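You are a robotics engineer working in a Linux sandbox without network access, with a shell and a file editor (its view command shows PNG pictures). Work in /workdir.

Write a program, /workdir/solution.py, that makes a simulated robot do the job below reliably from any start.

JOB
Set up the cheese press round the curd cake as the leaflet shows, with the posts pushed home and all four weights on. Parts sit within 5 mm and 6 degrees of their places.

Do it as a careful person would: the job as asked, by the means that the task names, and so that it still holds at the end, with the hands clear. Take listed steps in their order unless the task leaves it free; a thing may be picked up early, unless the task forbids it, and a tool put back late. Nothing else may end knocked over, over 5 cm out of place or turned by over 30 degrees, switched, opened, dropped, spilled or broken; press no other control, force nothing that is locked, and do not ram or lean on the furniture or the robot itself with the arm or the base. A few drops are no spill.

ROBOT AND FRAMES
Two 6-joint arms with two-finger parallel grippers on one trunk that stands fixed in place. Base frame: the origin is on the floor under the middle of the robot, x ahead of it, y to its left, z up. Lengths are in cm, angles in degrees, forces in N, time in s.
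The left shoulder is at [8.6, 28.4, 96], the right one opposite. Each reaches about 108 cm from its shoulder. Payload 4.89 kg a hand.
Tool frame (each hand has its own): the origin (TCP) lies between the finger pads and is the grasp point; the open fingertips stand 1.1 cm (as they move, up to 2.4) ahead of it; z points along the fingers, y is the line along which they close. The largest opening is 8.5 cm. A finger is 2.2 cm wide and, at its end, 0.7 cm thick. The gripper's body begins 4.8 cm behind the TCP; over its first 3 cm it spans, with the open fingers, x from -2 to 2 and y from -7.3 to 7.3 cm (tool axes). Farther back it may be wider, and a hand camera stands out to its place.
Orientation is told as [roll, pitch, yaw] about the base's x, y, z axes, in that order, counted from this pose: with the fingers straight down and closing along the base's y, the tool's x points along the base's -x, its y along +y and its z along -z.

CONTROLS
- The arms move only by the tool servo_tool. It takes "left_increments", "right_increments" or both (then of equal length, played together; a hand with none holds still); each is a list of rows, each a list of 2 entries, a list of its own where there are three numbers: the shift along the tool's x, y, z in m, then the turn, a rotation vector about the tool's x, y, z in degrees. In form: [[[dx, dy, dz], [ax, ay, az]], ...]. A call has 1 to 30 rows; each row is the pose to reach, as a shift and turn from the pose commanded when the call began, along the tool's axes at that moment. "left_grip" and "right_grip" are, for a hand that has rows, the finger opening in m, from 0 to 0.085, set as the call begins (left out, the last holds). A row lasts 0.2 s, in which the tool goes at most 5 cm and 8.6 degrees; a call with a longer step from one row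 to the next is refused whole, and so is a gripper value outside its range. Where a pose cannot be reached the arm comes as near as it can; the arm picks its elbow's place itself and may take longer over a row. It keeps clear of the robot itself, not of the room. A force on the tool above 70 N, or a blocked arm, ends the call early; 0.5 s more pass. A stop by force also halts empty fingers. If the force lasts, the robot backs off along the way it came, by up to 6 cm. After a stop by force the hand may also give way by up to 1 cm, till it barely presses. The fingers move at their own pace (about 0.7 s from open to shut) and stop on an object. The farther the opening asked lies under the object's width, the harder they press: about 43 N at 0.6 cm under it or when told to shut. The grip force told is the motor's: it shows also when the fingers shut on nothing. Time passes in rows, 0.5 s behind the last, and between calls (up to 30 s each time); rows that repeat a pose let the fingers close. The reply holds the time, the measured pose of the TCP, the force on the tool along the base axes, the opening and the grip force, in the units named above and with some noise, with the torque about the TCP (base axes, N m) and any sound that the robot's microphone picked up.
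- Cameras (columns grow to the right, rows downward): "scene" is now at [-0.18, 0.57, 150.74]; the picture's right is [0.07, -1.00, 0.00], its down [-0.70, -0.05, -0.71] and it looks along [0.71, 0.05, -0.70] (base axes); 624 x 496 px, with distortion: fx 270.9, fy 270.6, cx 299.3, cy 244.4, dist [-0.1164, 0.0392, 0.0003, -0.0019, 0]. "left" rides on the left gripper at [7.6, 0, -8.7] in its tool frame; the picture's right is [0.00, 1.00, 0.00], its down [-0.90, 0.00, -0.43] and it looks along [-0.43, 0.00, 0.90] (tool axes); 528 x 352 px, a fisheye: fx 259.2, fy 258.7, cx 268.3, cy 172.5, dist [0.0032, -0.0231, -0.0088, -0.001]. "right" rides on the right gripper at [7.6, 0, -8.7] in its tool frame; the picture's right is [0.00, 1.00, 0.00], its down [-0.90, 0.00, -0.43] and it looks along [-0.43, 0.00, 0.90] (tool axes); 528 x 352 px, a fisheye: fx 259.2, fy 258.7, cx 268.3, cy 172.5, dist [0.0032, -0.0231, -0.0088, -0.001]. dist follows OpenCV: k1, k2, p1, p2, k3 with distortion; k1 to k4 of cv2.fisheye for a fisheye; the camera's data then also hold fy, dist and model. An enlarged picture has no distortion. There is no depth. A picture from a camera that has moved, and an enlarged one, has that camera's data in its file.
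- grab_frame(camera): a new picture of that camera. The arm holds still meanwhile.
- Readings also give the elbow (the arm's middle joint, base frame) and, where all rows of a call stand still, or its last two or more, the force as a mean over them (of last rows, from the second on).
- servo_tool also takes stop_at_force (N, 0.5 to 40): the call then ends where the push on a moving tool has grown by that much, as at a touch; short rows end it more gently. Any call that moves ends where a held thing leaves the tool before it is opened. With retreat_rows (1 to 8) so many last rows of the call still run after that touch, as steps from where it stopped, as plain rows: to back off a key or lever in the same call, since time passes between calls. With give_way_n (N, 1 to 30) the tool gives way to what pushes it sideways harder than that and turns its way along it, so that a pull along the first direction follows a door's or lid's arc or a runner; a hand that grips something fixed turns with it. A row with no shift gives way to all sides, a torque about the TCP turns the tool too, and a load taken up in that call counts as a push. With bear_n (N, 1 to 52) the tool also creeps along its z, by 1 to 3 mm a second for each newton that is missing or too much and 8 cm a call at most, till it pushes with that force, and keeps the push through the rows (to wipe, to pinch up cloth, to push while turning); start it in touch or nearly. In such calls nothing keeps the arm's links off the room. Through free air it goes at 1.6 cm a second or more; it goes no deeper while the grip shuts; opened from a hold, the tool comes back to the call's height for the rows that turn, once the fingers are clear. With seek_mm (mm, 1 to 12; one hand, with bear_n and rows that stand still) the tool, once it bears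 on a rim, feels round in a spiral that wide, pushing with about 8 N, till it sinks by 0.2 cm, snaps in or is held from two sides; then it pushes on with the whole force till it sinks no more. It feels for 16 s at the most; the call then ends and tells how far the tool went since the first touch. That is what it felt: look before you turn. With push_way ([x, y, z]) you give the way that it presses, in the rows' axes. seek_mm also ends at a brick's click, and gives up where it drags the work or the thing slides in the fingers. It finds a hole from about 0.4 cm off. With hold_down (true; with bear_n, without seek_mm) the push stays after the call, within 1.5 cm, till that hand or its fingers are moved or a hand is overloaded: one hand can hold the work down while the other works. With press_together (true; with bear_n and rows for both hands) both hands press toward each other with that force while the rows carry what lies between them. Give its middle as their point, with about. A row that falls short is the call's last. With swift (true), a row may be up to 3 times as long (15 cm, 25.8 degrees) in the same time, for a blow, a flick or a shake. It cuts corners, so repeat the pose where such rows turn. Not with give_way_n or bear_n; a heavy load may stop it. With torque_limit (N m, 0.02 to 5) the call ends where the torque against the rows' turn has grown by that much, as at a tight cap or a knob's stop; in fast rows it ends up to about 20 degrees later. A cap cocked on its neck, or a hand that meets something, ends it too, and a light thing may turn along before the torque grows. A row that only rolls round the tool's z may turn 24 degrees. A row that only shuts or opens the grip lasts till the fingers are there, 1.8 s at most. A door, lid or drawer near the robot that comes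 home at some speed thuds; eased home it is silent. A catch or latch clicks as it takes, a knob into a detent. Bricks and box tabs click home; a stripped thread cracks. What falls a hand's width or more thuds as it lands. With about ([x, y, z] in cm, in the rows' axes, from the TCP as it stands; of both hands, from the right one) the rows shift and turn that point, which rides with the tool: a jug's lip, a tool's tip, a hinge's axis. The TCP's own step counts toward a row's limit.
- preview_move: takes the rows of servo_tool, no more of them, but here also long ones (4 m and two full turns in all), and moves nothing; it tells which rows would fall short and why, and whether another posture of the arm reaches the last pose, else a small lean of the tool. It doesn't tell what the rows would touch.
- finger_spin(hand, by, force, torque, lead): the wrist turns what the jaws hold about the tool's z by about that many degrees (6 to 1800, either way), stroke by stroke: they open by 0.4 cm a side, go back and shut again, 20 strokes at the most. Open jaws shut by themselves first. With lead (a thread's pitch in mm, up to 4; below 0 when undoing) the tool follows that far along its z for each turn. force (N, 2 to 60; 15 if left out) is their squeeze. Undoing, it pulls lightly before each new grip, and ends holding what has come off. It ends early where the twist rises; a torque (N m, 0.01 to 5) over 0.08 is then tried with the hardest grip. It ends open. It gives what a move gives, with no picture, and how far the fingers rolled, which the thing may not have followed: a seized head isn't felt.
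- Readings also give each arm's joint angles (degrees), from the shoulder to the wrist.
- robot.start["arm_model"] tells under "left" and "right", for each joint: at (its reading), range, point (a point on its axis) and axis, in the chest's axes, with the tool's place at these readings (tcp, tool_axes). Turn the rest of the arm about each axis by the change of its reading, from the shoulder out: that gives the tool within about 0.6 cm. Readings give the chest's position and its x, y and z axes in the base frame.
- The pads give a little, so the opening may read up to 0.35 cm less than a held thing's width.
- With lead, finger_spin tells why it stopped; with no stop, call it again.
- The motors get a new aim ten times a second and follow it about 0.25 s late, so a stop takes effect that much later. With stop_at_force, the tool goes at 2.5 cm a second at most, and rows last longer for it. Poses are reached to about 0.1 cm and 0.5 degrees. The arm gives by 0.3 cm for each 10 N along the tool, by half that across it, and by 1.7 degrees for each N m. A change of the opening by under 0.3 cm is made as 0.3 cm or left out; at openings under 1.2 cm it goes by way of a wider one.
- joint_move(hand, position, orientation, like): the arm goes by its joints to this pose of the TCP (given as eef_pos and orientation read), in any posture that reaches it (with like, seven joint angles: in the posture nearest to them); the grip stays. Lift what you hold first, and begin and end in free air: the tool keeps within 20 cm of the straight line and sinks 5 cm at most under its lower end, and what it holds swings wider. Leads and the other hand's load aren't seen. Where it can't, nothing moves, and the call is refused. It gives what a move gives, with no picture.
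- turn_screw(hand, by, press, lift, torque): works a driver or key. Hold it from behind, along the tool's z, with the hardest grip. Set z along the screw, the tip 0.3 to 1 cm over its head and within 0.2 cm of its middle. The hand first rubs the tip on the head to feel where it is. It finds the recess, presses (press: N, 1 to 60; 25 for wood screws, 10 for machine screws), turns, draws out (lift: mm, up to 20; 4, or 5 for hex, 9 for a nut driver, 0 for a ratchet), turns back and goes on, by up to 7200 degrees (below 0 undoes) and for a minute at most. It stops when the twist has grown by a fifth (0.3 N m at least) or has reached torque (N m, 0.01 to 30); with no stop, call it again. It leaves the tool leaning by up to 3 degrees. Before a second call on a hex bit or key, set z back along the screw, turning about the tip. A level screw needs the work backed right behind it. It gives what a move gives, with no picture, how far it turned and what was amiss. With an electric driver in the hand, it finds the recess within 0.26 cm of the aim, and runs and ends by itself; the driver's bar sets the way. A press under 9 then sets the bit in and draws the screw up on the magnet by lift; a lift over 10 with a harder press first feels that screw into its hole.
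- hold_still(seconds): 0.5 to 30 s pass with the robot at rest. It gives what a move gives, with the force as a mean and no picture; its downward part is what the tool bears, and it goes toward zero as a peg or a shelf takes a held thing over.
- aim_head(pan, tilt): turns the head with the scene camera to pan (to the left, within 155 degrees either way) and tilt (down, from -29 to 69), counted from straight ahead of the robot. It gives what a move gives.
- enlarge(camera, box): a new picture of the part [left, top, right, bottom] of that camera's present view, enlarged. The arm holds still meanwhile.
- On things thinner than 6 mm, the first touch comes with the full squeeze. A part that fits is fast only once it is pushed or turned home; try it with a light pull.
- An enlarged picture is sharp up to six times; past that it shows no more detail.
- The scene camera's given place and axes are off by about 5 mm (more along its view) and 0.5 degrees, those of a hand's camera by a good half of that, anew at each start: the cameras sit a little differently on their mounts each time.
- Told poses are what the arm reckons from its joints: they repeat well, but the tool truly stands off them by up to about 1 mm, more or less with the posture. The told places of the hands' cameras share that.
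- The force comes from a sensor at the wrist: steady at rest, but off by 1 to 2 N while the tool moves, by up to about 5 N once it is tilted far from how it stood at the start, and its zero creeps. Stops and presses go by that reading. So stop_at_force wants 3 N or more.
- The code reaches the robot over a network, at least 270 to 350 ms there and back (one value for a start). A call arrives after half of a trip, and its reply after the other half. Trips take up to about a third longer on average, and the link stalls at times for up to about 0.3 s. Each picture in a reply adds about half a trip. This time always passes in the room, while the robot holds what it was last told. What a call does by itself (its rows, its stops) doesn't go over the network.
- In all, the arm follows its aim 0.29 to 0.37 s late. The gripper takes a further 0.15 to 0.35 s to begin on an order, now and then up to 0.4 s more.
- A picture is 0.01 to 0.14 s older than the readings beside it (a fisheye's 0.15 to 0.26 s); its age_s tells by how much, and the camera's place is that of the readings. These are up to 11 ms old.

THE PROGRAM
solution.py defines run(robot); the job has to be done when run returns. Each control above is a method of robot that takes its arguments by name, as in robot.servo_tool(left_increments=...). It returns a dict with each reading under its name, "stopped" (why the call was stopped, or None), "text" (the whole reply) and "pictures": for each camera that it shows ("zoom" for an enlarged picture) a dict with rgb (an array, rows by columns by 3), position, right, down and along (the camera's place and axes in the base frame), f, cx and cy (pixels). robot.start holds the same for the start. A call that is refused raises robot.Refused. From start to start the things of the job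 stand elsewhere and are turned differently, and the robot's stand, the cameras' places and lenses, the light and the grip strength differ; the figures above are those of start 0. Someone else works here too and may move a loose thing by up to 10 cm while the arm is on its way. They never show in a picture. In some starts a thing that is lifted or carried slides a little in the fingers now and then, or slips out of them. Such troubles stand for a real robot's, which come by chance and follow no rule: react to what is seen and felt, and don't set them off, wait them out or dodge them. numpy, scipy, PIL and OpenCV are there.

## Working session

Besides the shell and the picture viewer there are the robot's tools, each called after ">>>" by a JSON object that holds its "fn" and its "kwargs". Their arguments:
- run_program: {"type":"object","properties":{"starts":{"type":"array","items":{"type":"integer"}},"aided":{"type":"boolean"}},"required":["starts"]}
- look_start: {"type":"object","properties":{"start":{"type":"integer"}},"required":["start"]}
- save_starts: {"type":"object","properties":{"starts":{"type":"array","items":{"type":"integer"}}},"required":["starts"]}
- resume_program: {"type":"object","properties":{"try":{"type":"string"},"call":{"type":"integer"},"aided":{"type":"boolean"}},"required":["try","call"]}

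Start 0 reads:
time_s: 0.0
left_eef_pos: [49.07, 36.67, 110.37]
left_orientation: [0.0, 0.0, 0.0]
left_ft_force: [0.0, 0.0, 0.0]
left_torque: [0.0, 0.0, 0.0]
left_finger_gap: 8.52
left_gripper_force: 0.0
left_joint angles: [-10.9, -10.5, 0.0, 105.2, 94.6, 90.0, -10.9]
left_elbow: [-1.5, 39.79, 137.81]
right_eef_pos: [55.68, -6.4, 107.04]
right_orientation: [0.1, 0.0, -0.1]
right_ft_force: [0.0, 0.0, 0.0]
right_torque: [0.0, 0.0, 0.0]
right_finger_gap: 8.52
right_gripper_force: 0.0
right_joint angles: [22.9, 14.8, 0.0, 83.8, 98.6, 89.9, 23.0]
right_elbow: [15.7, -37.1, 137.11]
chest position: [-0.0, -0.01, 96.01]
chest axes: [[1.0, 0.0, 0.0], [0.0, 1.0, 0.0], [0.0, 0.0, 1.0]]
head pan, tilt: [3.9, 44.4]
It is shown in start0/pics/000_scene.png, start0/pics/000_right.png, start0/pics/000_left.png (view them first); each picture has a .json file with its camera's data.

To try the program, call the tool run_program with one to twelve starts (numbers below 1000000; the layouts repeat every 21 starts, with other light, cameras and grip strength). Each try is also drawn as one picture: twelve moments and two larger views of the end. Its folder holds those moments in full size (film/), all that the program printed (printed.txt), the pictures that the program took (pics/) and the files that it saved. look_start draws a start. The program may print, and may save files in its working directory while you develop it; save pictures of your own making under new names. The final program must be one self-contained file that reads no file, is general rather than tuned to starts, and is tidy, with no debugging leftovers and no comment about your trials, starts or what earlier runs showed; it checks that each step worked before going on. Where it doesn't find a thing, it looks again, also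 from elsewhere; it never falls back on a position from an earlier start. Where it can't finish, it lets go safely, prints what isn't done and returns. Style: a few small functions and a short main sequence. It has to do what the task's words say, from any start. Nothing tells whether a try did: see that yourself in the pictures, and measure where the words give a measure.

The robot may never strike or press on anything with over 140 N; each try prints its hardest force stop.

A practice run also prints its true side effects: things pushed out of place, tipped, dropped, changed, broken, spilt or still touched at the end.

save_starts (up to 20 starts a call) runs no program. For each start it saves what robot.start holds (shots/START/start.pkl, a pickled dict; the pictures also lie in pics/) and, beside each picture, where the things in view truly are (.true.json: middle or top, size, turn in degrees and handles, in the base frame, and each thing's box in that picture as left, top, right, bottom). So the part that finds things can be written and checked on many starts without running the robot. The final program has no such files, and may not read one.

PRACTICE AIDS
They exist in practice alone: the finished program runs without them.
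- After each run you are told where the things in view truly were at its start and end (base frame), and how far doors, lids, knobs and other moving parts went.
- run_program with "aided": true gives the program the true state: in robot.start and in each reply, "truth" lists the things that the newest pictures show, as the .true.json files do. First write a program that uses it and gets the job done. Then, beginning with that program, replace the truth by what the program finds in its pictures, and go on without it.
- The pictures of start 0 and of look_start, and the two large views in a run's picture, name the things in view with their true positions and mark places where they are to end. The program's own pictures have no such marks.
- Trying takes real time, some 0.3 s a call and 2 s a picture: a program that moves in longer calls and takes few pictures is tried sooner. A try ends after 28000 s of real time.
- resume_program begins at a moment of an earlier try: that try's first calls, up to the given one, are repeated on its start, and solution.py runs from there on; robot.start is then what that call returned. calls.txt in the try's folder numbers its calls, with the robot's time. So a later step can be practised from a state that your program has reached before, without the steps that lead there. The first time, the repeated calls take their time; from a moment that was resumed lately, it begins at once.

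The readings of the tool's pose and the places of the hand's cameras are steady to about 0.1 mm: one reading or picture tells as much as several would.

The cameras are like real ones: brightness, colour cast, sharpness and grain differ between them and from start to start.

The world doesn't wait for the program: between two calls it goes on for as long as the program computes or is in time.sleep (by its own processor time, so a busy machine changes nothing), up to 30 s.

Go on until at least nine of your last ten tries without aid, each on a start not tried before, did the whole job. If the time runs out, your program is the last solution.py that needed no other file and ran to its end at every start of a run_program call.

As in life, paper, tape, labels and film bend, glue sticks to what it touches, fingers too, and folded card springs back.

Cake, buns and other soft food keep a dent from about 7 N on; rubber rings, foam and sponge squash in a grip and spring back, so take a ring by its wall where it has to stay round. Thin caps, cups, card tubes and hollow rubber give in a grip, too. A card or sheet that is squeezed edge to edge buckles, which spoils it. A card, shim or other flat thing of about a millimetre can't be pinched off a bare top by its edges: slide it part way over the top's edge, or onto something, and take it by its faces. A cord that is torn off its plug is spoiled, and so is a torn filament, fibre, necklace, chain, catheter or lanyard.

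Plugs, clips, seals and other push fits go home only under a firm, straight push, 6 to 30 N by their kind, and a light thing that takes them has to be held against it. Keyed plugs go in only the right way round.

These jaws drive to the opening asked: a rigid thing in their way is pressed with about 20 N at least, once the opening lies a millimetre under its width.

```bash
cd /workdir; ls -laR . | head -50; cat start0/pics/*.json
```

```text
.:
total 16
drwxr-xr-x  4 agent agent 4096 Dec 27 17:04 .
drwxr-xr-x 22 root  root  4096 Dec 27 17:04 ..
drwxr-xr-x  2 agent agent 4096 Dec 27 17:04 pics
drwxr-xr-x  3 agent agent 4096 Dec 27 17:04 start0

./pics:
total 8
drwxr-xr-x 2 agent agent 4096 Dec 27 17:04 .
drwxr-xr-x 4 agent agent 4096 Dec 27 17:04 ..

./start0:
total 12
drwxr-xr-x 3 agent agent 4096 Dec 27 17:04 .
drwxr-xr-x 4 agent agent 4096 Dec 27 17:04 ..
drwxr-xr-x 2 agent agent 4096 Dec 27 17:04 pics

./start0/pics:
total 1052
drwxr-xr-x 2 agent agent   4096 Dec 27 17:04 .
drwxr-xr-x 3 agent agent   4096 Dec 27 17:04 ..
-rw-r--r-- 1 agent agent    267 Jan  1  1970 000_left.json
-rw-r--r-- 1 agent agent 304514 Jan  1  1970 000_left.png
-rw-r--r-- 1 agent agent    269 Jan  1  1970 000_right.json
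-rw-r--r-- 1 agent agent 273473 Jan  1  1970 000_right.png
-rw-r--r-- 1 agent agent    273 Jan  1  1970 000_scene.json
-rw-r--r-- 1 agent agent 474127 Jan  1  1970 000_scene.png
{"position": [41.28, 36.75, 119.1], "right": [-0.0001, 1.0, 0.0001], "down": [0.9032, -0.0, 0.4291], "along": [0.4291, 0.0002, -0.9032], "f": 259.2, "cx": 268.3, "cy": 172.5, "fy": 258.7, "dist": [0.0032, -0.0231, -0.0088, -0.001], "model": "fisheye", "age_s": 0.221}{"position": [48.09, -6.25, 115.63], "right": [0.0006, 1.0, 0.0011], "down": [0.9034, -0.001, 0.4287], "along": [0.4287, 0.0008, -0.9034], "f": 259.2, "cx": 268.3, "cy": 172.5, "fy": 258.7, "dist": [0.0032, -0.0231, -0.0088, -0.001], "model": "fisheye", "age_s": 0.232}{"position": [-0.18, 0.57, 150.74], "right": [0.0678, -0.9977, 0.0], "down": [-0.6977, -0.0474, -0.7148], "along": [0.7131, 0.0485, -0.6993], "f": 270.9, "cx": 299.3, "cy": 244.4, "fy": 270.6, "dist": [-0.1164, 0.0392, 0.0003, -0.0019, 0], "model": "radial", "age_s": 0.03}
```

View /workdir/start0/pics/000_scene.png

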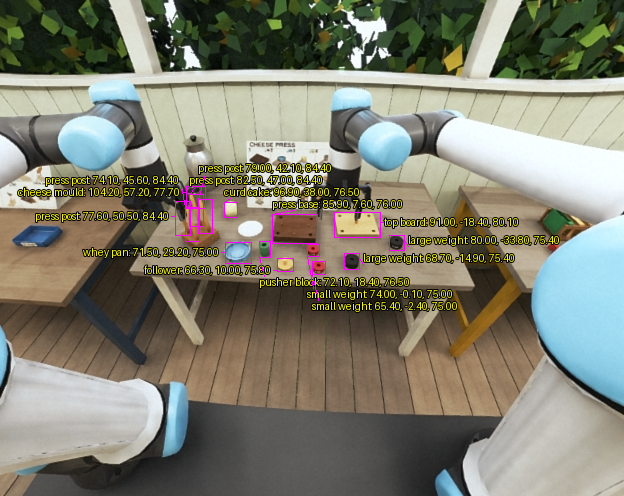

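View /workdir/start0/pics/000_right.png

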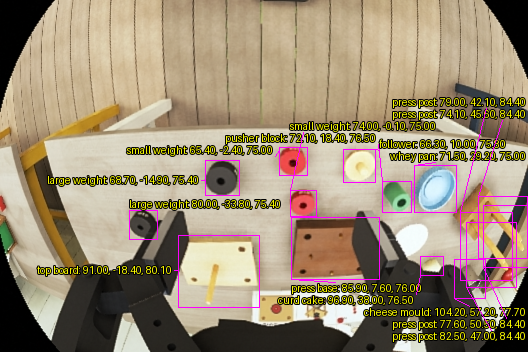

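View /workdir/start0/pics/000_left.png

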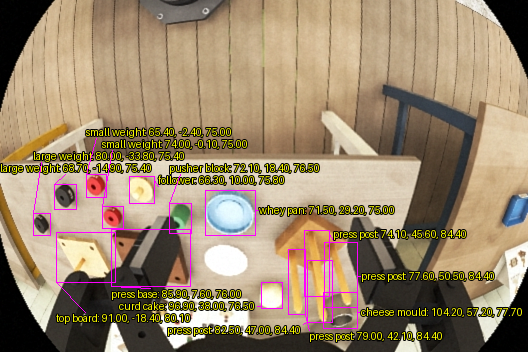

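>>> {"fn": "save_starts", "kwargs": {"starts": [0,1,2,3,4,5,6,7,8,9,10,11,12,13,14,15,16,17,18,19]}}

```text
shots/0: start.pkl, pics/000_scene.true.json, pics/000_right.true.json, pics/000_left.true.json
shots/1: start.pkl, pics/000_scene.true.json, pics/000_right.true.json, pics/000_left.true.json
shots/2: start.pkl, pics/000_scene.true.json, pics/000_right.true.json, pics/000_left.true.json
shots/3: start.pkl, pics/000_scene.true.json, pics/000_right.true.json, pics/000_left.true.json
shots/4: start.pkl, pics/000_scene.true.json, pics/000_right.true.json, pics/000_left.true.json
shots/5: start.pkl, pics/000_scene.true.json, pics/000_right.true.json, pics/000_left.true.json
shots/6: start.pkl, pics/000_scene.true.json, pics/000_right.true.json, pics/000_left.true.json
shots/7: start.pkl, pics/000_scene.true.json, pics/000_right.true.json, pics/000_left.true.json
shots/8: start.pkl, pics/000_scene.true.json, pics/000_right.true.json, pics/000_left.true.json
shots/9: start.pkl, pics/000_scene.true.json, pics/000_right.true.json, pics/000_left.true.json
shots/10: start.pkl, pics/000_scene.true.json, pics/000_right.true.json, pics/000_left.true.json
shots/11: start.pkl, pics/000_scene.true.json, pics/000_right.true.json, pics/000_left.true.json
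shots/12: start.pkl, pics/000_scene.true.json, pics/000_right.true.json, pics/000_left.true.json
shots/13: start.pkl, pics/000_scene.true.json, pics/000_right.true.json, pics/000_left.true.json
shots/14: start.pkl, pics/000_scene.true.json, pics/000_right.true.json, pics/000_left.true.json
shots/15: start.pkl, pics/000_scene.true.json, pics/000_right.true.json, pics/000_left.true.json
shots/16: start.pkl, pics/000_scene.true.json, pics/000_right.true.json, pics/000_left.true.json
shots/17: start.pkl, pics/000_scene.true.json, pics/000_right.true.json, pics/000_left.true.json
shots/18: start.pkl, pics/000_scene.true.json, pics/000_right.true.json, pics/000_left.true.json
shots/19: start.pkl, pics/000_scene.true.json, pics/000_right.true.json, pics/000_left.true.json
```

>>> {"fn": "look_start", "kwargs": {"start": 1}}

```text
time_s: 0.0
left_eef_pos: [58.42, 37.0, 100.72]
left_orientation: [0.1, 0.1, 0.0]
left_ft_force: [0.0, 0.0, 0.0]
left_torque: [0.0, 0.0, 0.0]
left_finger_gap: 8.52
left_gripper_force: 0.0
left_joint angles: [-9.3, 5.6, 0.0, 104.4, 109.8, 90.1, -9.2]
left_elbow: [10.21, 42.01, 138.31]
right_eef_pos: [66.34, -19.74, 101.91]
right_orientation: [0.0, 0.0, -0.1]
right_ft_force: [0.0, 0.0, 0.0]
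right_torque: [0.0, 0.0, 0.0]
right_finger_gap: 8.52
right_gripper_force: 0.1
right_joint angles: [8.2, 20.6, 0.0, 83.7, 104.3, 90.0, 8.3]
right_elbow: [20.7, -39.2, 135.8]
chest position: [-0.01, -0.0, 96.0]
chest axes: [[1.0, 0.0, 0.0], [0.0, 1.0, 0.0], [0.0, 0.0, 1.0]]
head pan, tilt: [-1.4, 32.5]
pictures: runs/002_start1/pics/000_scene.png, runs/002_start1/pics/000_right.png, runs/002_start1/pics/000_left.png
```

```bash
cd /workdir; ls -R shots/0; cat shots/0/pics/000_scene.true.json; echo; python3 -c "
import pickle
s=pickle.load(open('shots/0/start.pkl','rb'))
for k,v in s.items():
    if k=='pictures':
        for c,p in v.items(): print(c,{a:(b.shape if hasattr(b,'shape') else b) for a,b in p.items()})
    else: print(k,v)
"; nproc; free -g; python3 -c "import cv2, scipy, numpy; print(cv2.__version__, scipy.__version__, numpy.__version__)"; pip list 2>/dev/null
```

```text
shots/0:
pics
start.pkl

shots/0/pics:
000_left.json
000_left.png
000_left.true.json
000_right.json
000_right.png
000_right.true.json
000_scene.json
000_scene.png
000_scene.true.json
{"time_s": 0.0, "things": [{"name": "press base", "centre": [85.9, 7.6, 76.0], "size": [17.6, 14.4, 4.1], "yaw": -91.0, "tilt": 0, "foot_top_z": [74.0, 78.1], "box": [272, 214, 317, 243]}, {"name": "whey pan", "centre": [71.5, 29.2, 75.0], "size": [10.0, 10.0, 2.0], "yaw": 86.0, "tilt": 0, "foot_top_z": [74.0, 76.0], "box": [225, 242, 251, 263]}, {"name": "curd cake", "centre": [96.9, 38.0, 76.5], "size": [5.6, 5.6, 5.0], "yaw": -106.0, "tilt": 0, "foot_top_z": [74.0, 79.0], "box": [224, 202, 237, 217]}, {"name": "cheese mould", "centre": [104.2, 57.2, 77.7], "size": [6.7, 6.7, 7.5], "yaw": 101.0, "tilt": 0, "foot_top_z": [74.0, 81.5], "box": [186, 186, 205, 208]}, {"name": "follower", "centre": [66.3, 10.0, 75.8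], "size": [5.9, 5.9, 3.6], "yaw": 15.0, "tilt": 0, "foot_top_z": [74.0, 77.6], "box": [277, 258, 293, 271]}, {"name": "pusher block", "centre": [72.1, 18.4, 76.5], "size": [4.0, 4.0, 5.0], "yaw": 69.0, "tilt": 0, "foot_top_z": [74.0, 79.0], "box": [259, 241, 270, 257]}, {"name": "top board", "centre": [91.0, -18.4, 80.1], "size": [17.6, 14.4, 12.2], "yaw": -86.0, "tilt": 0, "foot_top_z": [74.0, 86.2], "box": [334, 212, 380, 237]}, {"name": "large weight", "centre": [68.7, -14.9, 75.4], "size": [5.6, 5.6, 2.8], "yaw": -170.0, "tilt": 0, "foot_top_z": [74.0, 76.7], "box": [344, 253, 359, 269]}, {"name": "large weight", "centre": [80.0, -33.8, 75.4], "size": [5.6, 5.6, 2.8], "yaw": 74.0, "tilt": 0, "foot_top_z": [74.0, 76.7], "box": [389, 235, 404, 250]}, {"name": "small weight", "centre": [74.0, -0.1, 75.0], "size": [4.6, 4.6, 2.1], "yaw": -96.0, "tilt": 0, "foot_top_z": [74.0, 76.1], "box": [307, 244, 319, 256]}, {"name": "small weight", "centre": [65.4, -2.4, 75.0], "size": [4.6, 4.6, 2.1], "yaw": 80.0, "tilt": 0, "foot_top_z": [74.0, 76.1], "box": [312, 261, 325, 274]}, {"name": "press post", "centre": [77.6, 50.5, 84.4], "size": [1.4, 1.4, 19.2], "yaw": -125.0, "tilt": 0, "foot_top_z": [74.8, 94.0], "box": [175, 201, 190, 235]}, {"name": "press post", "centre": [82.5, 47.0, 84.4], "size": [1.4, 1.4, 19.2], "yaw": -125.0, "tilt": 0, "foot_top_z": [74.8, 94.0], "box": [189, 194, 203, 226]}, {"name": "press post", "centre": [74.1, 45.6, 84.4], "size": [1.4, 1.4, 19.2], "yaw": -125.0, "tilt": 0, "foot_top_z": [74.8, 94.0], "box": [185, 207, 199, 241]}, {"name": "press post", "centre": [79.0, 42.1, 84.4], "size": [1.4, 1.4, 19.2], "yaw": -125.0, "tilt": 0, "foot_top_z": [74.8, 94.0], "box": [198, 199, 212, 233]}]}
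stopped None
text time_s: 0.0
left_eef_pos: [49.07, 36.67, 110.37]
left_orientation: [0.0, 0.0, 0.0]
left_ft_force: [0.0, 0.0, 0.0]
left_torque: [0.0, 0.0, 0.0]
left_finger_gap: 8.52
left_gripper_force: 0.0
left_joint angles: [-10.9, -10.5, 0.0, 105.2, 94.6, 90.0, -10.9]
left_elbow: [-1.5, 39.79, 137.81]
right_eef_pos: [55.68, -6.4, 107.04]
right_orientation: [0.1, 0.0, -0.1]
right_ft_force: [0.0, 0.0, 0.0]
right_torque: [0.0, 0.0, 0.0]
right_finger_gap: 8.52
right_gripper_force: 0.0
right_joint angles: [22.9, 14.8, 0.0, 83.8, 98.6, 89.9, 23.0]
right_elbow: [15.7, -37.1, 137.11]
chest position: [-0.0, -0.01, 96.01]
chest axes: [[1.0, 0.0, 0.0], [0.0, 1.0, 0.0], [0.0, 0.0, 1.0]]
head pan, tilt: [3.9, 44.4]
time_s 0.0
left_eef_pos [49.07, 36.67, 110.37]
left_orientation [0.0, 0.0, 0.0]
left_ft_force [0.0, 0.0, 0.0]
left_torque [0.0, 0.0, 0.0]
left_finger_gap 8.52
left_gripper_force 0.0
left_joint angles [-10.9, -10.5, 0.0, 105.2, 94.6, 90.0, -10.9]
left_elbow [-1.5, 39.79, 137.81]
right_eef_pos [55.68, -6.4, 107.04]
right_orientation [0.1, 0.0, -0.1]
right_ft_force [0.0, 0.0, 0.0]
right_torque [0.0, 0.0, 0.0]
right_finger_gap 8.52
right_gripper_force 0.0
right_joint angles [22.9, 14.8, 0.0, 83.8, 98.6, 89.9, 23.0]
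right_elbow [15.7, -37.1, 137.11]
chest position [-0.0, -0.01, 96.01]
chest axes [[1.0, 0.0, 0.0], [0.0, 1.0, 0.0], [0.0, 0.0, 1.0]]
head pan, tilt [3.9, 44.4]
scene {'position': (3,), 'right': (3,), 'down': (3,), 'along': (3,), 'f': 270.9, 'cx': 299.3, 'cy': 244.4, 'fy': 270.6, 'dist': (5,), 'model': 'radial', 'age_s': 0.03, 'rgb': (496, 624, 3)}
right {'position': (3,), 'right': (3,), 'down': (3,), 'along': (3,), 'f': 259.2, 'cx': 268.3, 'cy': 172.5, 'fy': 258.7, 'dist': (4,), 'model': 'fisheye', 'age_s': 0.232, 'rgb': (352, 528, 3)}
left {'position': (3,), 'right': (3,), 'down': (3,), 'along': (3,), 'f': 259.2, 'cx': 268.3, 'cy': 172.5, 'fy': 258.7, 'dist': (4,), 'model': 'fisheye', 'age_s': 0.221, 'rgb': (352, 528, 3)}
arm_model {'left': {'at': [-10.91, -10.52, 0.0, 105.18, 94.64, 90.02, -10.93], 'range': [[-170.0, 170.0], [-95.0, 112.0], [0.0, 0.0], [2.0, 164.0], [-66.0, 273.0], [-170.0, 170.0], [-175.0, 175.0]], 'point': [[6.0, 42.0, 0.0], [8.61, 28.45, 0.0], [8.61, 28.45, 0.0], [-1.48, 39.84, 41.79], [36.88, 47.24, 38.6], [39.28, 34.77, 38.6], [49.1, 36.67, 28.6]], 'axis': [[0.0, 0.0, -1.0], [-0.1894, 0.9819, 0.0], [0.0, 0.0, 0.0], [-0.1894, 0.9819, 0.0], [0.1894, -0.9819, 0.0], [0.9819, 0.1894, -0.0003], [0.0004, -0.0003, 1.0]], 'slides': [False, False, False, False, False, False, False], 'tcp': [49.09, 36.67, 14.39], 'tool_axes': [[-1.0, 0.0002, 0.0004], [0.0002, 1.0, 0.0003], [-0.0004, 0.0003, -1.0]]}, 'right': {'at': [22.95, 14.82, 0.0, 83.75, 98.56, 89.94, 23.01], 'range': [[-170.0, 170.0], [-95.0, 112.0], [0.0, 0.0], [2.0, 164.0], [-66.0, 273.0], [-170.0, 170.0], [-175.0, 175.0]], 'point': [[6.0, -42.0, 0.0], [0.62, -29.29, 0.0], [0.62, -29.29, 0.0], [15.74, -37.12, 41.09], [51.43, -22.01, 35.24], [46.48, -10.31, 35.24], [55.69, -6.4, 25.24]], 'axis': [[0.0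, 0.0, 1.0], [-0.3899, 0.9209, 0.0], [0.0, 0.0, 0.0], [-0.3899, 0.9209, 0.0], [0.3899, -0.9209, 0.0], [-0.9209, -0.3899, 0.0002], [-0.0006, 0.001, -1.0]], 'slides': [False, False, False, False, False, False, False], 'tcp': [55.68, -6.39, 11.04], 'tool_axes': [[-1.0, 0.0011, 0.0006], [0.0011, 1.0, 0.001], [-0.0006, 0.001, -1.0]]}}
2
               total        used        free      shared  buff/cache   available
Mem:               3           0           3           0           0           3
Swap:              0           0           0
4.12.0 1.16.1 2.3.5
```

View /workdir/runs/002_start1/pics/000_scene.png

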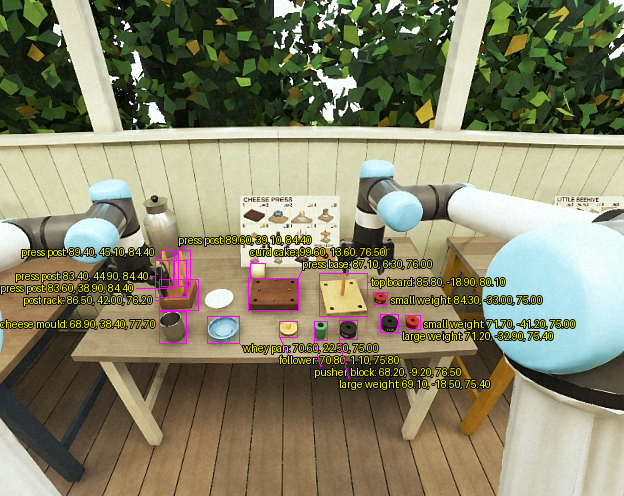

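```bash
cd /workdir; cat > solution.py <<'E'
def run(robot):
    r=robot.enlarge(camera="scene", box=[236,190,346,272])
    print(r["text"]); print({k:v for k,v in r["pictures"]["zoom"].items() if k!='rgb'}, r["pictures"]["zoom"]["rgb"].shape)
    r=robot.enlarge(camera="scene", box=[236,192,292,234])
    r=robot.enlarge(camera="scene", box=[150,240,254,350])
    r=robot.enlarge(camera="scene", box=[240,255,344,345])
    r=robot.enlarge(camera="scene", box=[315,255,425,345])
E
```

```text
(no output)
```

>>> {"fn": "run_program", "kwargs": {"starts": [1]}}

```text
start 1: the program ran to its end; ended at 2 s after 5 calls; force stops 0; side effects: none; picture: runs/003_start1/film.png
truly, at the start (base frame, cm): press base middle [87.1, 6.3, 76.0], turned 89.0 degrees; whey pan middle [70.6, 22.5, 75.0], turned 12.0 degrees; curd cake middle [99.6, 13.6, 76.5], turned 77.0 degrees; cheese mould middle [68.9, 38.4, 77.7], turned 103.0 degrees; follower middle [70.8, 1.1, 75.8], turned -93.0 degrees; pusher block middle [68.2, -9.2, 76.5], turned 2.0 degrees; top board middle [85.8, -18.9, 80.1], turned 4.0 degrees; large weight middle [69.1, -18.5, 75.4], turned 57.0 degrees; large weight middle [71.2, -32.9, 75.4], turned -98.0 degrees; small weight middle [71.7, -41.2, 75.0], turned 127.0 degrees; small weight middle [84.3, -33.0, 75.0], turned 57.0 degrees; press post middle [83.4, 44.9, 84.4], turned -88.0 degrees; press post middle [89.4, 45.1, 84.4], turned -88.0 degrees; press post middle [83.6, 38.9, 84.4], turned -88.0 degrees; press post middle [89.6, 39.1, 84.4], turned -88.0 degrees; post rack middle [86.5, 42.0, 76.2], turned -88.0 degrees
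truly, at the end (base frame, cm): press base middle [87.1, 6.3, 76.0], turned 89.0 degrees; whey pan middle [70.6, 22.5, 75.0], turned 12.0 degrees; curd cake middle [99.6, 13.6, 76.5], turned 77.0 degrees; cheese mould middle [68.9, 38.4, 77.7], turned 103.0 degrees; follower middle [70.8, 1.1, 75.8], turned -93.0 degrees; pusher block middle [68.2, -9.2, 76.5], turned 2.0 degrees; top board middle [85.8, -18.9, 80.1], turned 4.0 degrees; large weight middle [69.1, -18.5, 75.4], turned 57.0 degrees; large weight middle [71.2, -32.9, 75.4], turned -98.0 degrees; small weight middle [71.7, -41.2, 75.0], turned 127.0 degrees; small weight middle [84.3, -33.0, 75.0], turned 57.0 degrees; press post middle [83.4, 44.9, 84.4], turned -88.0 degrees; press post middle [89.4, 45.1, 84.4], turned -88.0 degrees; press post middle [83.6, 38.9, 84.4], turned -88.0 degrees; press post middle [89.6, 39.1, 84.4], turned -88.0 degrees; post rack middle [86.5, 42.0, 76.2], turned -88.0 degrees
5.63 times; it has an f, cx and cy of its own
{'position': array([  0.63,  -0.23, 152.58]), 'right': array([-0.0252, -0.9997,  0.    ]), 'down': array([-0.5376,  0.0136, -0.8431]), 'along': array([ 0.8428, -0.0213, -0.5377]), 'f': 1721.1, 'cx': 358.9, 'cy': 324.6, 'age_s': 0.028} (497, 624, 3)
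```

```bash
cd /workdir; ls -R runs/003_start1; cat runs/003_start1/calls.txt
```

```text
runs/003_start1:
calls.txt
film
film.png
pics
printed.txt
solution.py

runs/003_start1/film:
00_0s.png
01_0s.png
02_0s.png
03_0s.png
04_0s.png
05_0s.png
06_2s.png
07_2s.png
08_2s.png
09_2s.png
10_2s.png
11_2s.png

runs/003_start1/pics:
000_left.json
000_left.png
000_right.json
000_right.png
000_scene.json
000_scene.png
001_zoom.json
001_zoom.png
002_zoom.json
002_zoom.png
003_zoom.json
003_zoom.png
004_zoom.json
004_zoom.png
005_zoom.json
005_zoom.png
1 0.2 s enlarge
2 0.6 s enlarge
3 1.0 s enlarge
4 1.5 s enlarge
5 1.9 s enlarge
```

View /workdir/runs/003_start1/pics/001_zoom.png

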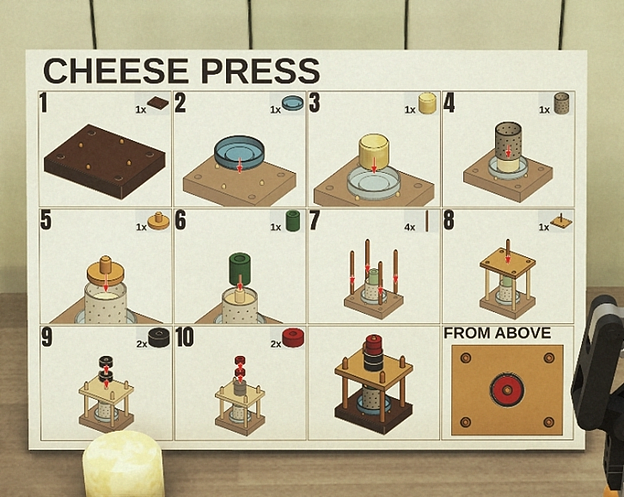

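View /workdir/runs/003_start1/pics/003_zoom.png

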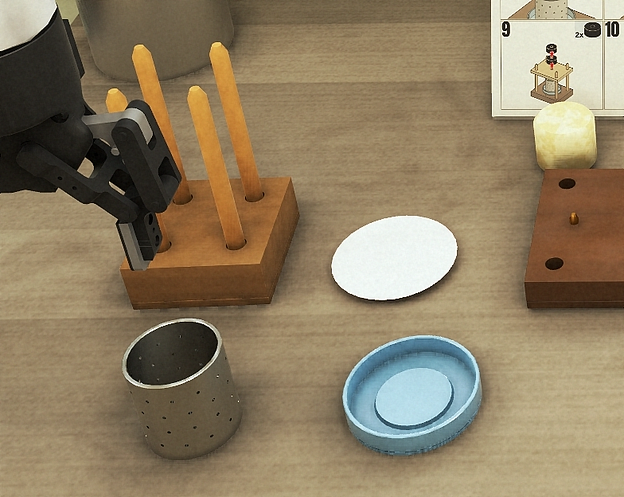

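View /workdir/runs/003_start1/pics/004_zoom.png

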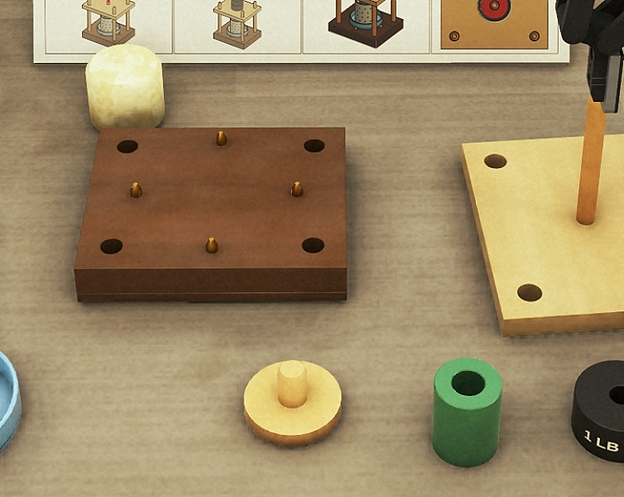

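View /workdir/runs/003_start1/pics/005_zoom.png

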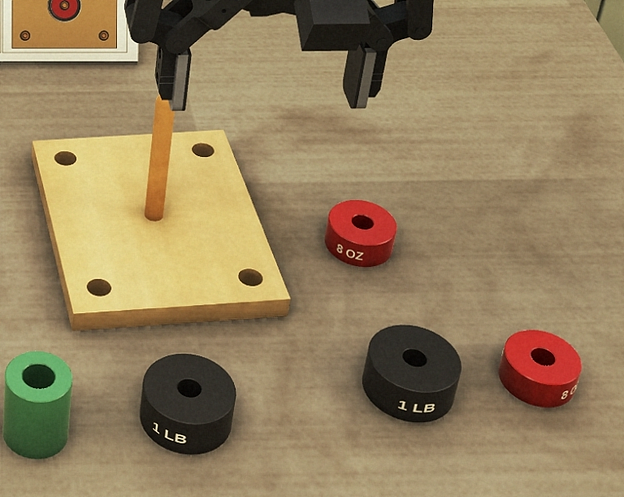

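View /workdir/runs/003_start1/film.png

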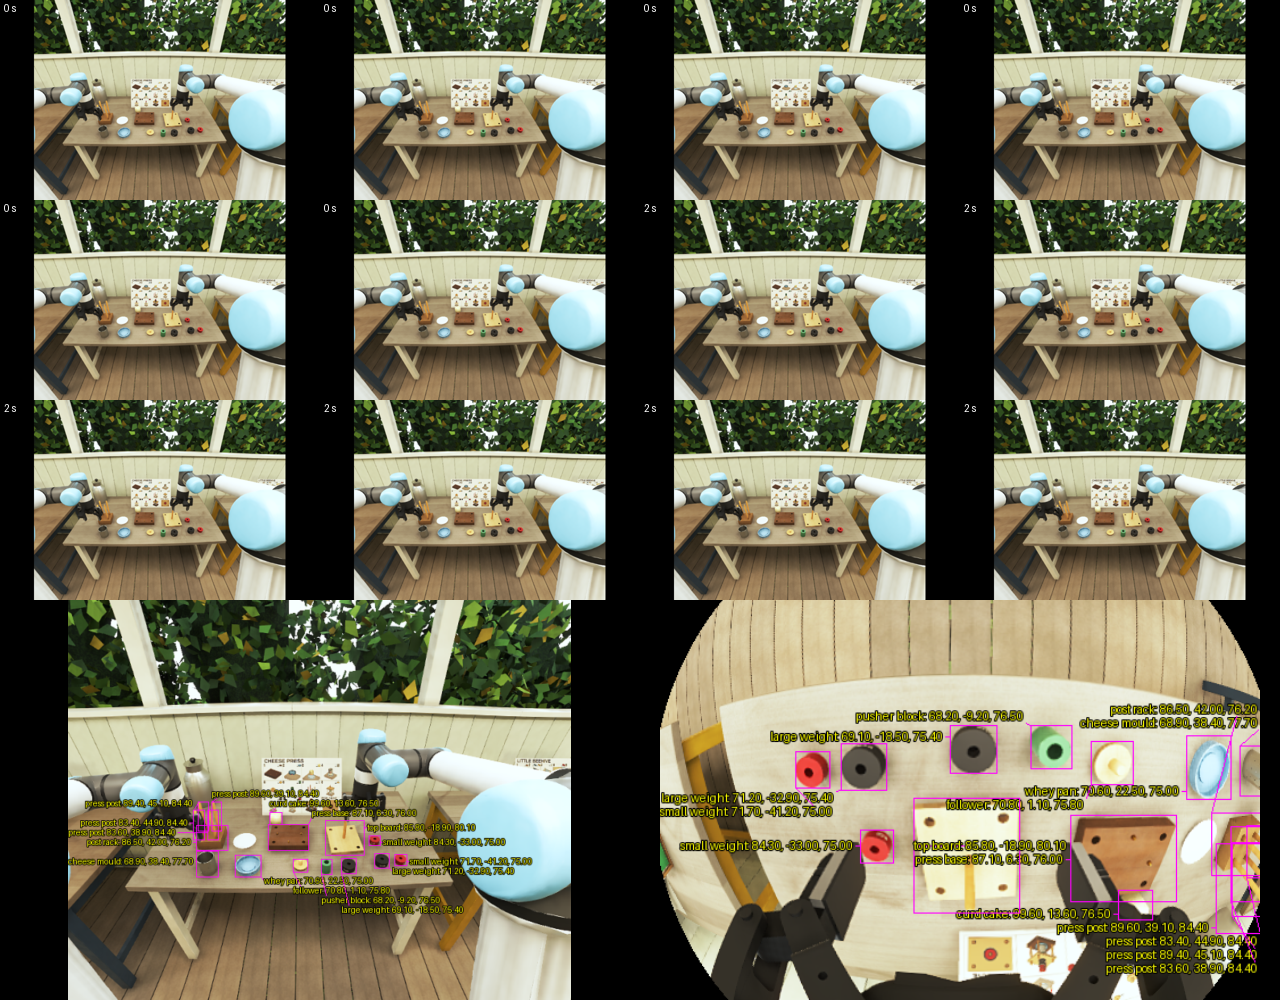

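```bash
cd /workdir; cat > truth.py <<'E'
import json,pickle
def things(s):
    out=[]
    for c in ['scene','left','right']:
        for t in json.load(open(f'/workdir/shots/{s}/pics/000_{c}.true.json'))['things']:
            if not any(o['name']==t['name'] and o['centre']==t['centre'] for o in out): out.append(t)
    return out
if __name__=='__main__':
  for s in range(20):
    st=pickle.load(open(f'shots/{s}/start.pkl','rb'))
    T=things(s)
    print(s,'L',st['left_eef_pos'],'R',st['right_eef_pos'],st['pictures']['scene']['position'],len(T), 'table',T[0]['foot_top_z'])
    print('   ','; '.join(f"{t['name'].split()[-1] if 'weight' not in t['name'] else t['name'][0]+'w'} {t['centre'][0]:.0f},{t['centre'][1]:.0f}"+(f" y{t['yaw']:.0f}" if t['name'] in('press base','top board','post rack') else '') for t in T))
  import collections
  d=collections.defaultdict(set)
  for s in range(20):
    for t in things(s): d[t['name']].add((tuple(t['size']),tuple(t['foot_top_z'])))
  for k,v in d.items(): print(k,v)
E
python3 truth.py
python3 - <<'E'
import pickle,numpy as np
from PIL import Image
ims=[pickle.load(open(f'/workdir/shots/{s}/start.pkl','rb'))['pictures']['scene']['rgb'] for s in range(20)]
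for k in range(2):
    rows=[np.hstack([np.array(Image.fromarray(i[120:380,110:510])) for i in ims[k*12+r*3:k*12+r*3+3]]+[np.zeros((260,400,3),np.uint8)]*(3-len(ims[k*12+r*3:k*12+r*3+3]))) for r in range(4 if k==0 else 3)]
    Image.fromarray(np.vstack(rows)).save(f'/workdir/pics/m{k}.png')
E
```

```text
0 L [49.07, 36.67, 110.37] R [55.68, -6.4, 107.04] [ -0.18   0.57 150.74] 15 table [74.0, 78.1]
    base 86,8 y-91; pan 72,29; cake 97,38; mould 104,57; follower 66,10; block 72,18; board 91,-18 y-86; lw 69,-15; lw 80,-34; sw 74,-0; sw 65,-2; post 78,50; post 82,47; post 74,46; post 79,42
1 L [58.42, 37.0, 100.72] R [66.34, -19.74, 101.91] [  0.62  -0.23 152.58] 16 table [74.0, 78.1]
    base 87,6 y89; pan 71,22; cake 100,14; mould 69,38; follower 71,1; block 68,-9; board 86,-19 y4; lw 69,-18; lw 71,-33; sw 72,-41; sw 84,-33; post 83,45; post 89,45; post 84,39; post 90,39; rack 86,42 y-88
2 L [61.09, 39.9, 104.24] R [53.18, -17.7, 110.02] [ 8.0000e-02 -4.8000e-01  1.5125e+02] 16 table [74.0, 78.1]
    base 88,4 y-102; pan 73,22; cake 100,24; mould 68,40; follower 71,2; block 75,-16; board 92,-32 y153; lw 99,-14; lw 69,-31; sw 66,-14; sw 86,-48; post 88,43; post 93,45; post 90,37; post 96,39; rack 92,41 y-69
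3 L [62.32, 39.65, 103.16] R [58.2, -15.11, 108.4] [1.0000e-02 3.2000e-01 1.5109e+02] 16 table [74.0, 78.1]
    base 87,9 y-156; pan 66,28; cake 78,32; mould 104,54; follower 68,3; block 75,-9; board 92,-18 y-108; lw 76,-30; lw 84,-34; sw 77,-16; sw 70,-42; post 75,49; post 81,48; post 74,43; post 80,42; rack 78,46 y-102
4 L [50.62, 24.15, 108.32] R [60.07, -26.56, 104.61] [-6.0000e-02  8.0000e-02  1.5095e+02] 15 table [74.0, 78.1]
    base 80,-6 y-93; pan 70,12; cake 94,18; mould 70,36; follower 67,1; block 98,-9; board 93,-35 y-82; lw 75,-30; lw 62,-19; sw 77,-38; sw 79,-22; post 84,37; post 90,36; post 83,31; post 89,30
5 L [39.67, 62.17, 104.37] R [57.6, -23.83, 106.46] [  0.34   0.68 151.85] 15 table [74.0, 78.1]
    base 86,-7 y-88; pan 75,13; cake 104,12; mould 71,27; follower 71,-6; block 100,-13; board 94,-26 y177; lw 77,-30; lw 91,-48; sw 73,-15; sw 83,-40; post 84,42; post 90,40; post 82,36; post 88,34
6 L [42.34, 56.84, 116.81] R [52.0, -30.34, 106.82] [  0.35  -1.23 152.02] 15 table [74.0, 78.1]
    base 86,-8 y95; pan 68,0; cake 104,8; mould 76,13; follower 68,32; block 66,-22; board 82,-34 y-170; lw 66,-32; lw 68,-54; sw 77,-58; sw 86,-56; post 86,34; post 90,30; post 82,29; post 87,25
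7 L [40.9, 57.55, 108.2] R [50.8, -23.73, 106.01] [ -0.21  -1.09 150.8 ] 15 table [74.0, 78.1]
    base 80,-8 y-99; pan 97,-3; cake 98,31; mould 70,24; follower 65,1; block 75,11; board 89,-31 y30; lw 82,-46; lw 72,-30; sw 75,-62; sw 80,-55; post 80,30; post 86,30; post 81,24; post 87,24
8 L [39.63, 60.21, 102.33] R [53.98, -28.09, 107.32] [  0.54  -0.83 152.41] 15 table [74.0, 78.1]
    base 80,-6 y-82; pan 70,14; cake 93,36; mould 66,30; follower 97,8; block 70,-28; board 93,-32 y-87; lw 66,-18; lw 85,-48; sw 72,-40; sw 67,-50; post 79,38; post 84,35; post 76,33; post 81,30
9 L [39.66, 63.24, 105.07] R [56.47, -24.36, 110.93] [3.0000e-02 4.4000e-01 1.5112e+02] 15 table [74.0, 78.1]
    base 78,1 y-92; pan 71,18; cake 96,9; mould 74,31; follower 72,-15; block 66,5; board 90,-32 y-88; lw 94,-3; lw 68,-24; sw 96,-18; sw 95,-47; post 81,46; post 87,46; post 81,40; post 87,40
10 L [58.96, 32.68, 109.8] R [51.81, -21.36, 105.87] [ -0.29   0.18 150.54] 16 table [74.0, 78.1]
    base 90,3 y-54; pan 68,22; cake 83,20; mould 68,41; follower 72,-5; block 66,11; board 90,-24 y-94; lw 76,-22; lw 74,-33; sw 66,-33; sw 71,-48; post 86,40; post 92,39; post 84,35; post 90,33; rack 88,37 y-109
11 L [52.51, 19.62, 108.2] R [53.62, -31.34, 102.0] [  0.33  -0.16 151.77] 15 table [74.0, 78.1]
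    base 81,-5 y-90; pan 66,3; cake 94,12; mould 69,29; follower 96,-10; block 70,-42; board 94,-29 y90; lw 73,-26; lw 80,-40; sw 97,-46; sw 82,-29; post 82,38; post 88,40; post 84,33; post 90,35
12 L [59.03, 24.95, 111.23] R [69.33, -25.49, 102.7] [ -0.17  -0.71 150.8 ] 15 table [74.0, 78.1]
    base 82,-0 y-90; pan 66,19; cake 65,30; mould 74,30; follower 66,5; block 69,-13; board 83,-25 y-90; lw 66,-28; lw 101,-42; sw 66,-43; sw 74,-43; post 86,34; post 92,34; post 87,28; post 92,28
13 L [53.09, 18.06, 109.66] R [54.62, -24.36, 106.92] [ -0.47  -0.67 150.3 ] 15 table [74.0, 78.1]
    base 81,3 y-92; pan 98,-1; cake 92,27; mould 69,36; follower 69,-13; block 72,16; board 90,-44 y169; lw 80,-12; lw 63,-22; sw 69,-42; sw 78,-30; post 85,44; post 90,42; post 82,39; post 87,36
14 L [54.9, 11.32, 108.58] R [65.9, -30.5, 102.43] [-2.0000e-02 -1.0000e+00  1.5113e+02] 16 table [74.0, 78.1]
    base 92,-14 y-133; pan 71,26; cake 89,12; mould 102,22; follower 71,7; block 73,-9; board 90,-38 y12; lw 73,-24; lw 69,-37; sw 91,-58; sw 70,-53; post 84,32; post 90,32; post 84,26; post 90,26; saucer 83,8
15 L [68.68, 34.24, 105.69] R [53.98, -15.14, 103.66] [  0.31   1.91 152.22] 16 table [74.0, 78.1]
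    base 89,7 y-27; pan 69,25; cake 98,41; mould 70,39; follower 66,14; block 71,-14; board 90,-17 y-55; lw 72,-4; lw 66,-27; sw 98,-40; sw 88,-36; post 83,47; post 89,47; post 83,41; post 89,41; rack 86,44 y-87
16 L [63.95, 29.0, 108.19] R [67.0, -30.48, 109.04] [ -0.18  -0.47 150.75] 16 table [74.0, 78.1]
    base 87,-3 y102; pan 69,13; cake 80,12; mould 73,33; follower 66,0; block 72,-10; board 94,-26 y2; lw 75,-30; lw 62,-33; sw 71,-18; sw 95,-40; post 96,35; post 102,34; post 94,30; post 100,28; saucer 86,17
17 L [68.58, 33.53, 103.77] R [64.2, -27.64, 108.52] [ -0.2    0.46 150.71] 16 table [74.0, 78.1]
    base 79,1 y90; pan 69,38; cake 87,26; mould 100,44; follower 72,20; block 91,-4; board 91,-21 y-77; lw 66,-2; lw 70,-25; sw 71,-36; sw 96,-38; post 82,50; post 88,49; post 80,44; post 86,43; rack 84,47 y-105
18 L [39.67, 59.62, 102.91] R [62.54, -28.08, 102.62] [-1.0000e-02 -6.6000e-01  1.5109e+02] 15 table [74.0, 78.1]
    base 94,-1 y-77; pan 68,22; cake 75,9; mould 79,-2; follower 70,-4; block 66,-35; board 82,-46 y-82; lw 87,-18; lw 75,-26; sw 72,-16; sw 64,-28; post 88,38; post 94,36; post 86,33; post 91,30
19 L [40.15, 59.82, 101.25] R [64.15, -38.03, 101.06] [-1.4000e-01 -8.8000e-01  1.5088e+02] 15 table [74.0, 78.1]
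    base 93,-5 y9; pan 73,5; cake 102,33; mould 69,21; follower 77,-15; block 76,-6; board 86,-33 y-8; lw 68,-27; lw 89,-53; sw 71,-39; sw 66,-50; post 79,36; post 85,37; post 79,30; post 85,31
press base {((17.6, 14.4, 4.1), (74.0, 78.1))}
whey pan {((10.0, 10.0, 2.0), (74.0, 76.0))}
curd cake {((5.6, 5.6, 5.0), (73.8, 80.0)), ((5.6, 5.6, 5.0), (73.9, 79.8)), ((5.6, 5.6, 5.0), (73.7, 80.1)), ((5.6, 5.6, 5.0), (73.9, 79.9)), ((5.6, 5.6, 5.0), (73.7, 80.2)), ((5.6, 5.6, 5.0), (74.0, 79.0)), ((5.6, 5.6, 5.0), (74.7, 79.7))}
cheese mould {((6.7, 6.7, 7.5), (74.0, 81.5))}
follower {((5.9, 5.9, 3.6), (74.0, 77.6))}
pusher block {((4.0, 4.0, 5.0), (74.0, 79.0))}
top board {((17.6, 14.4, 12.2), (74.0, 86.2))}
large weight {((5.6, 5.6, 2.8), (74.0, 76.7))}
small weight {((4.6, 4.6, 2.1), (74.0, 76.1))}
press post {((1.4, 1.4, 19.2), (74.8, 94.0))}
post rack {((11.0, 11.0, 4.5), (74.0, 78.5))}
curd saucer {((10.4, 10.4, 0.7), (74.0, 74.7))}
```

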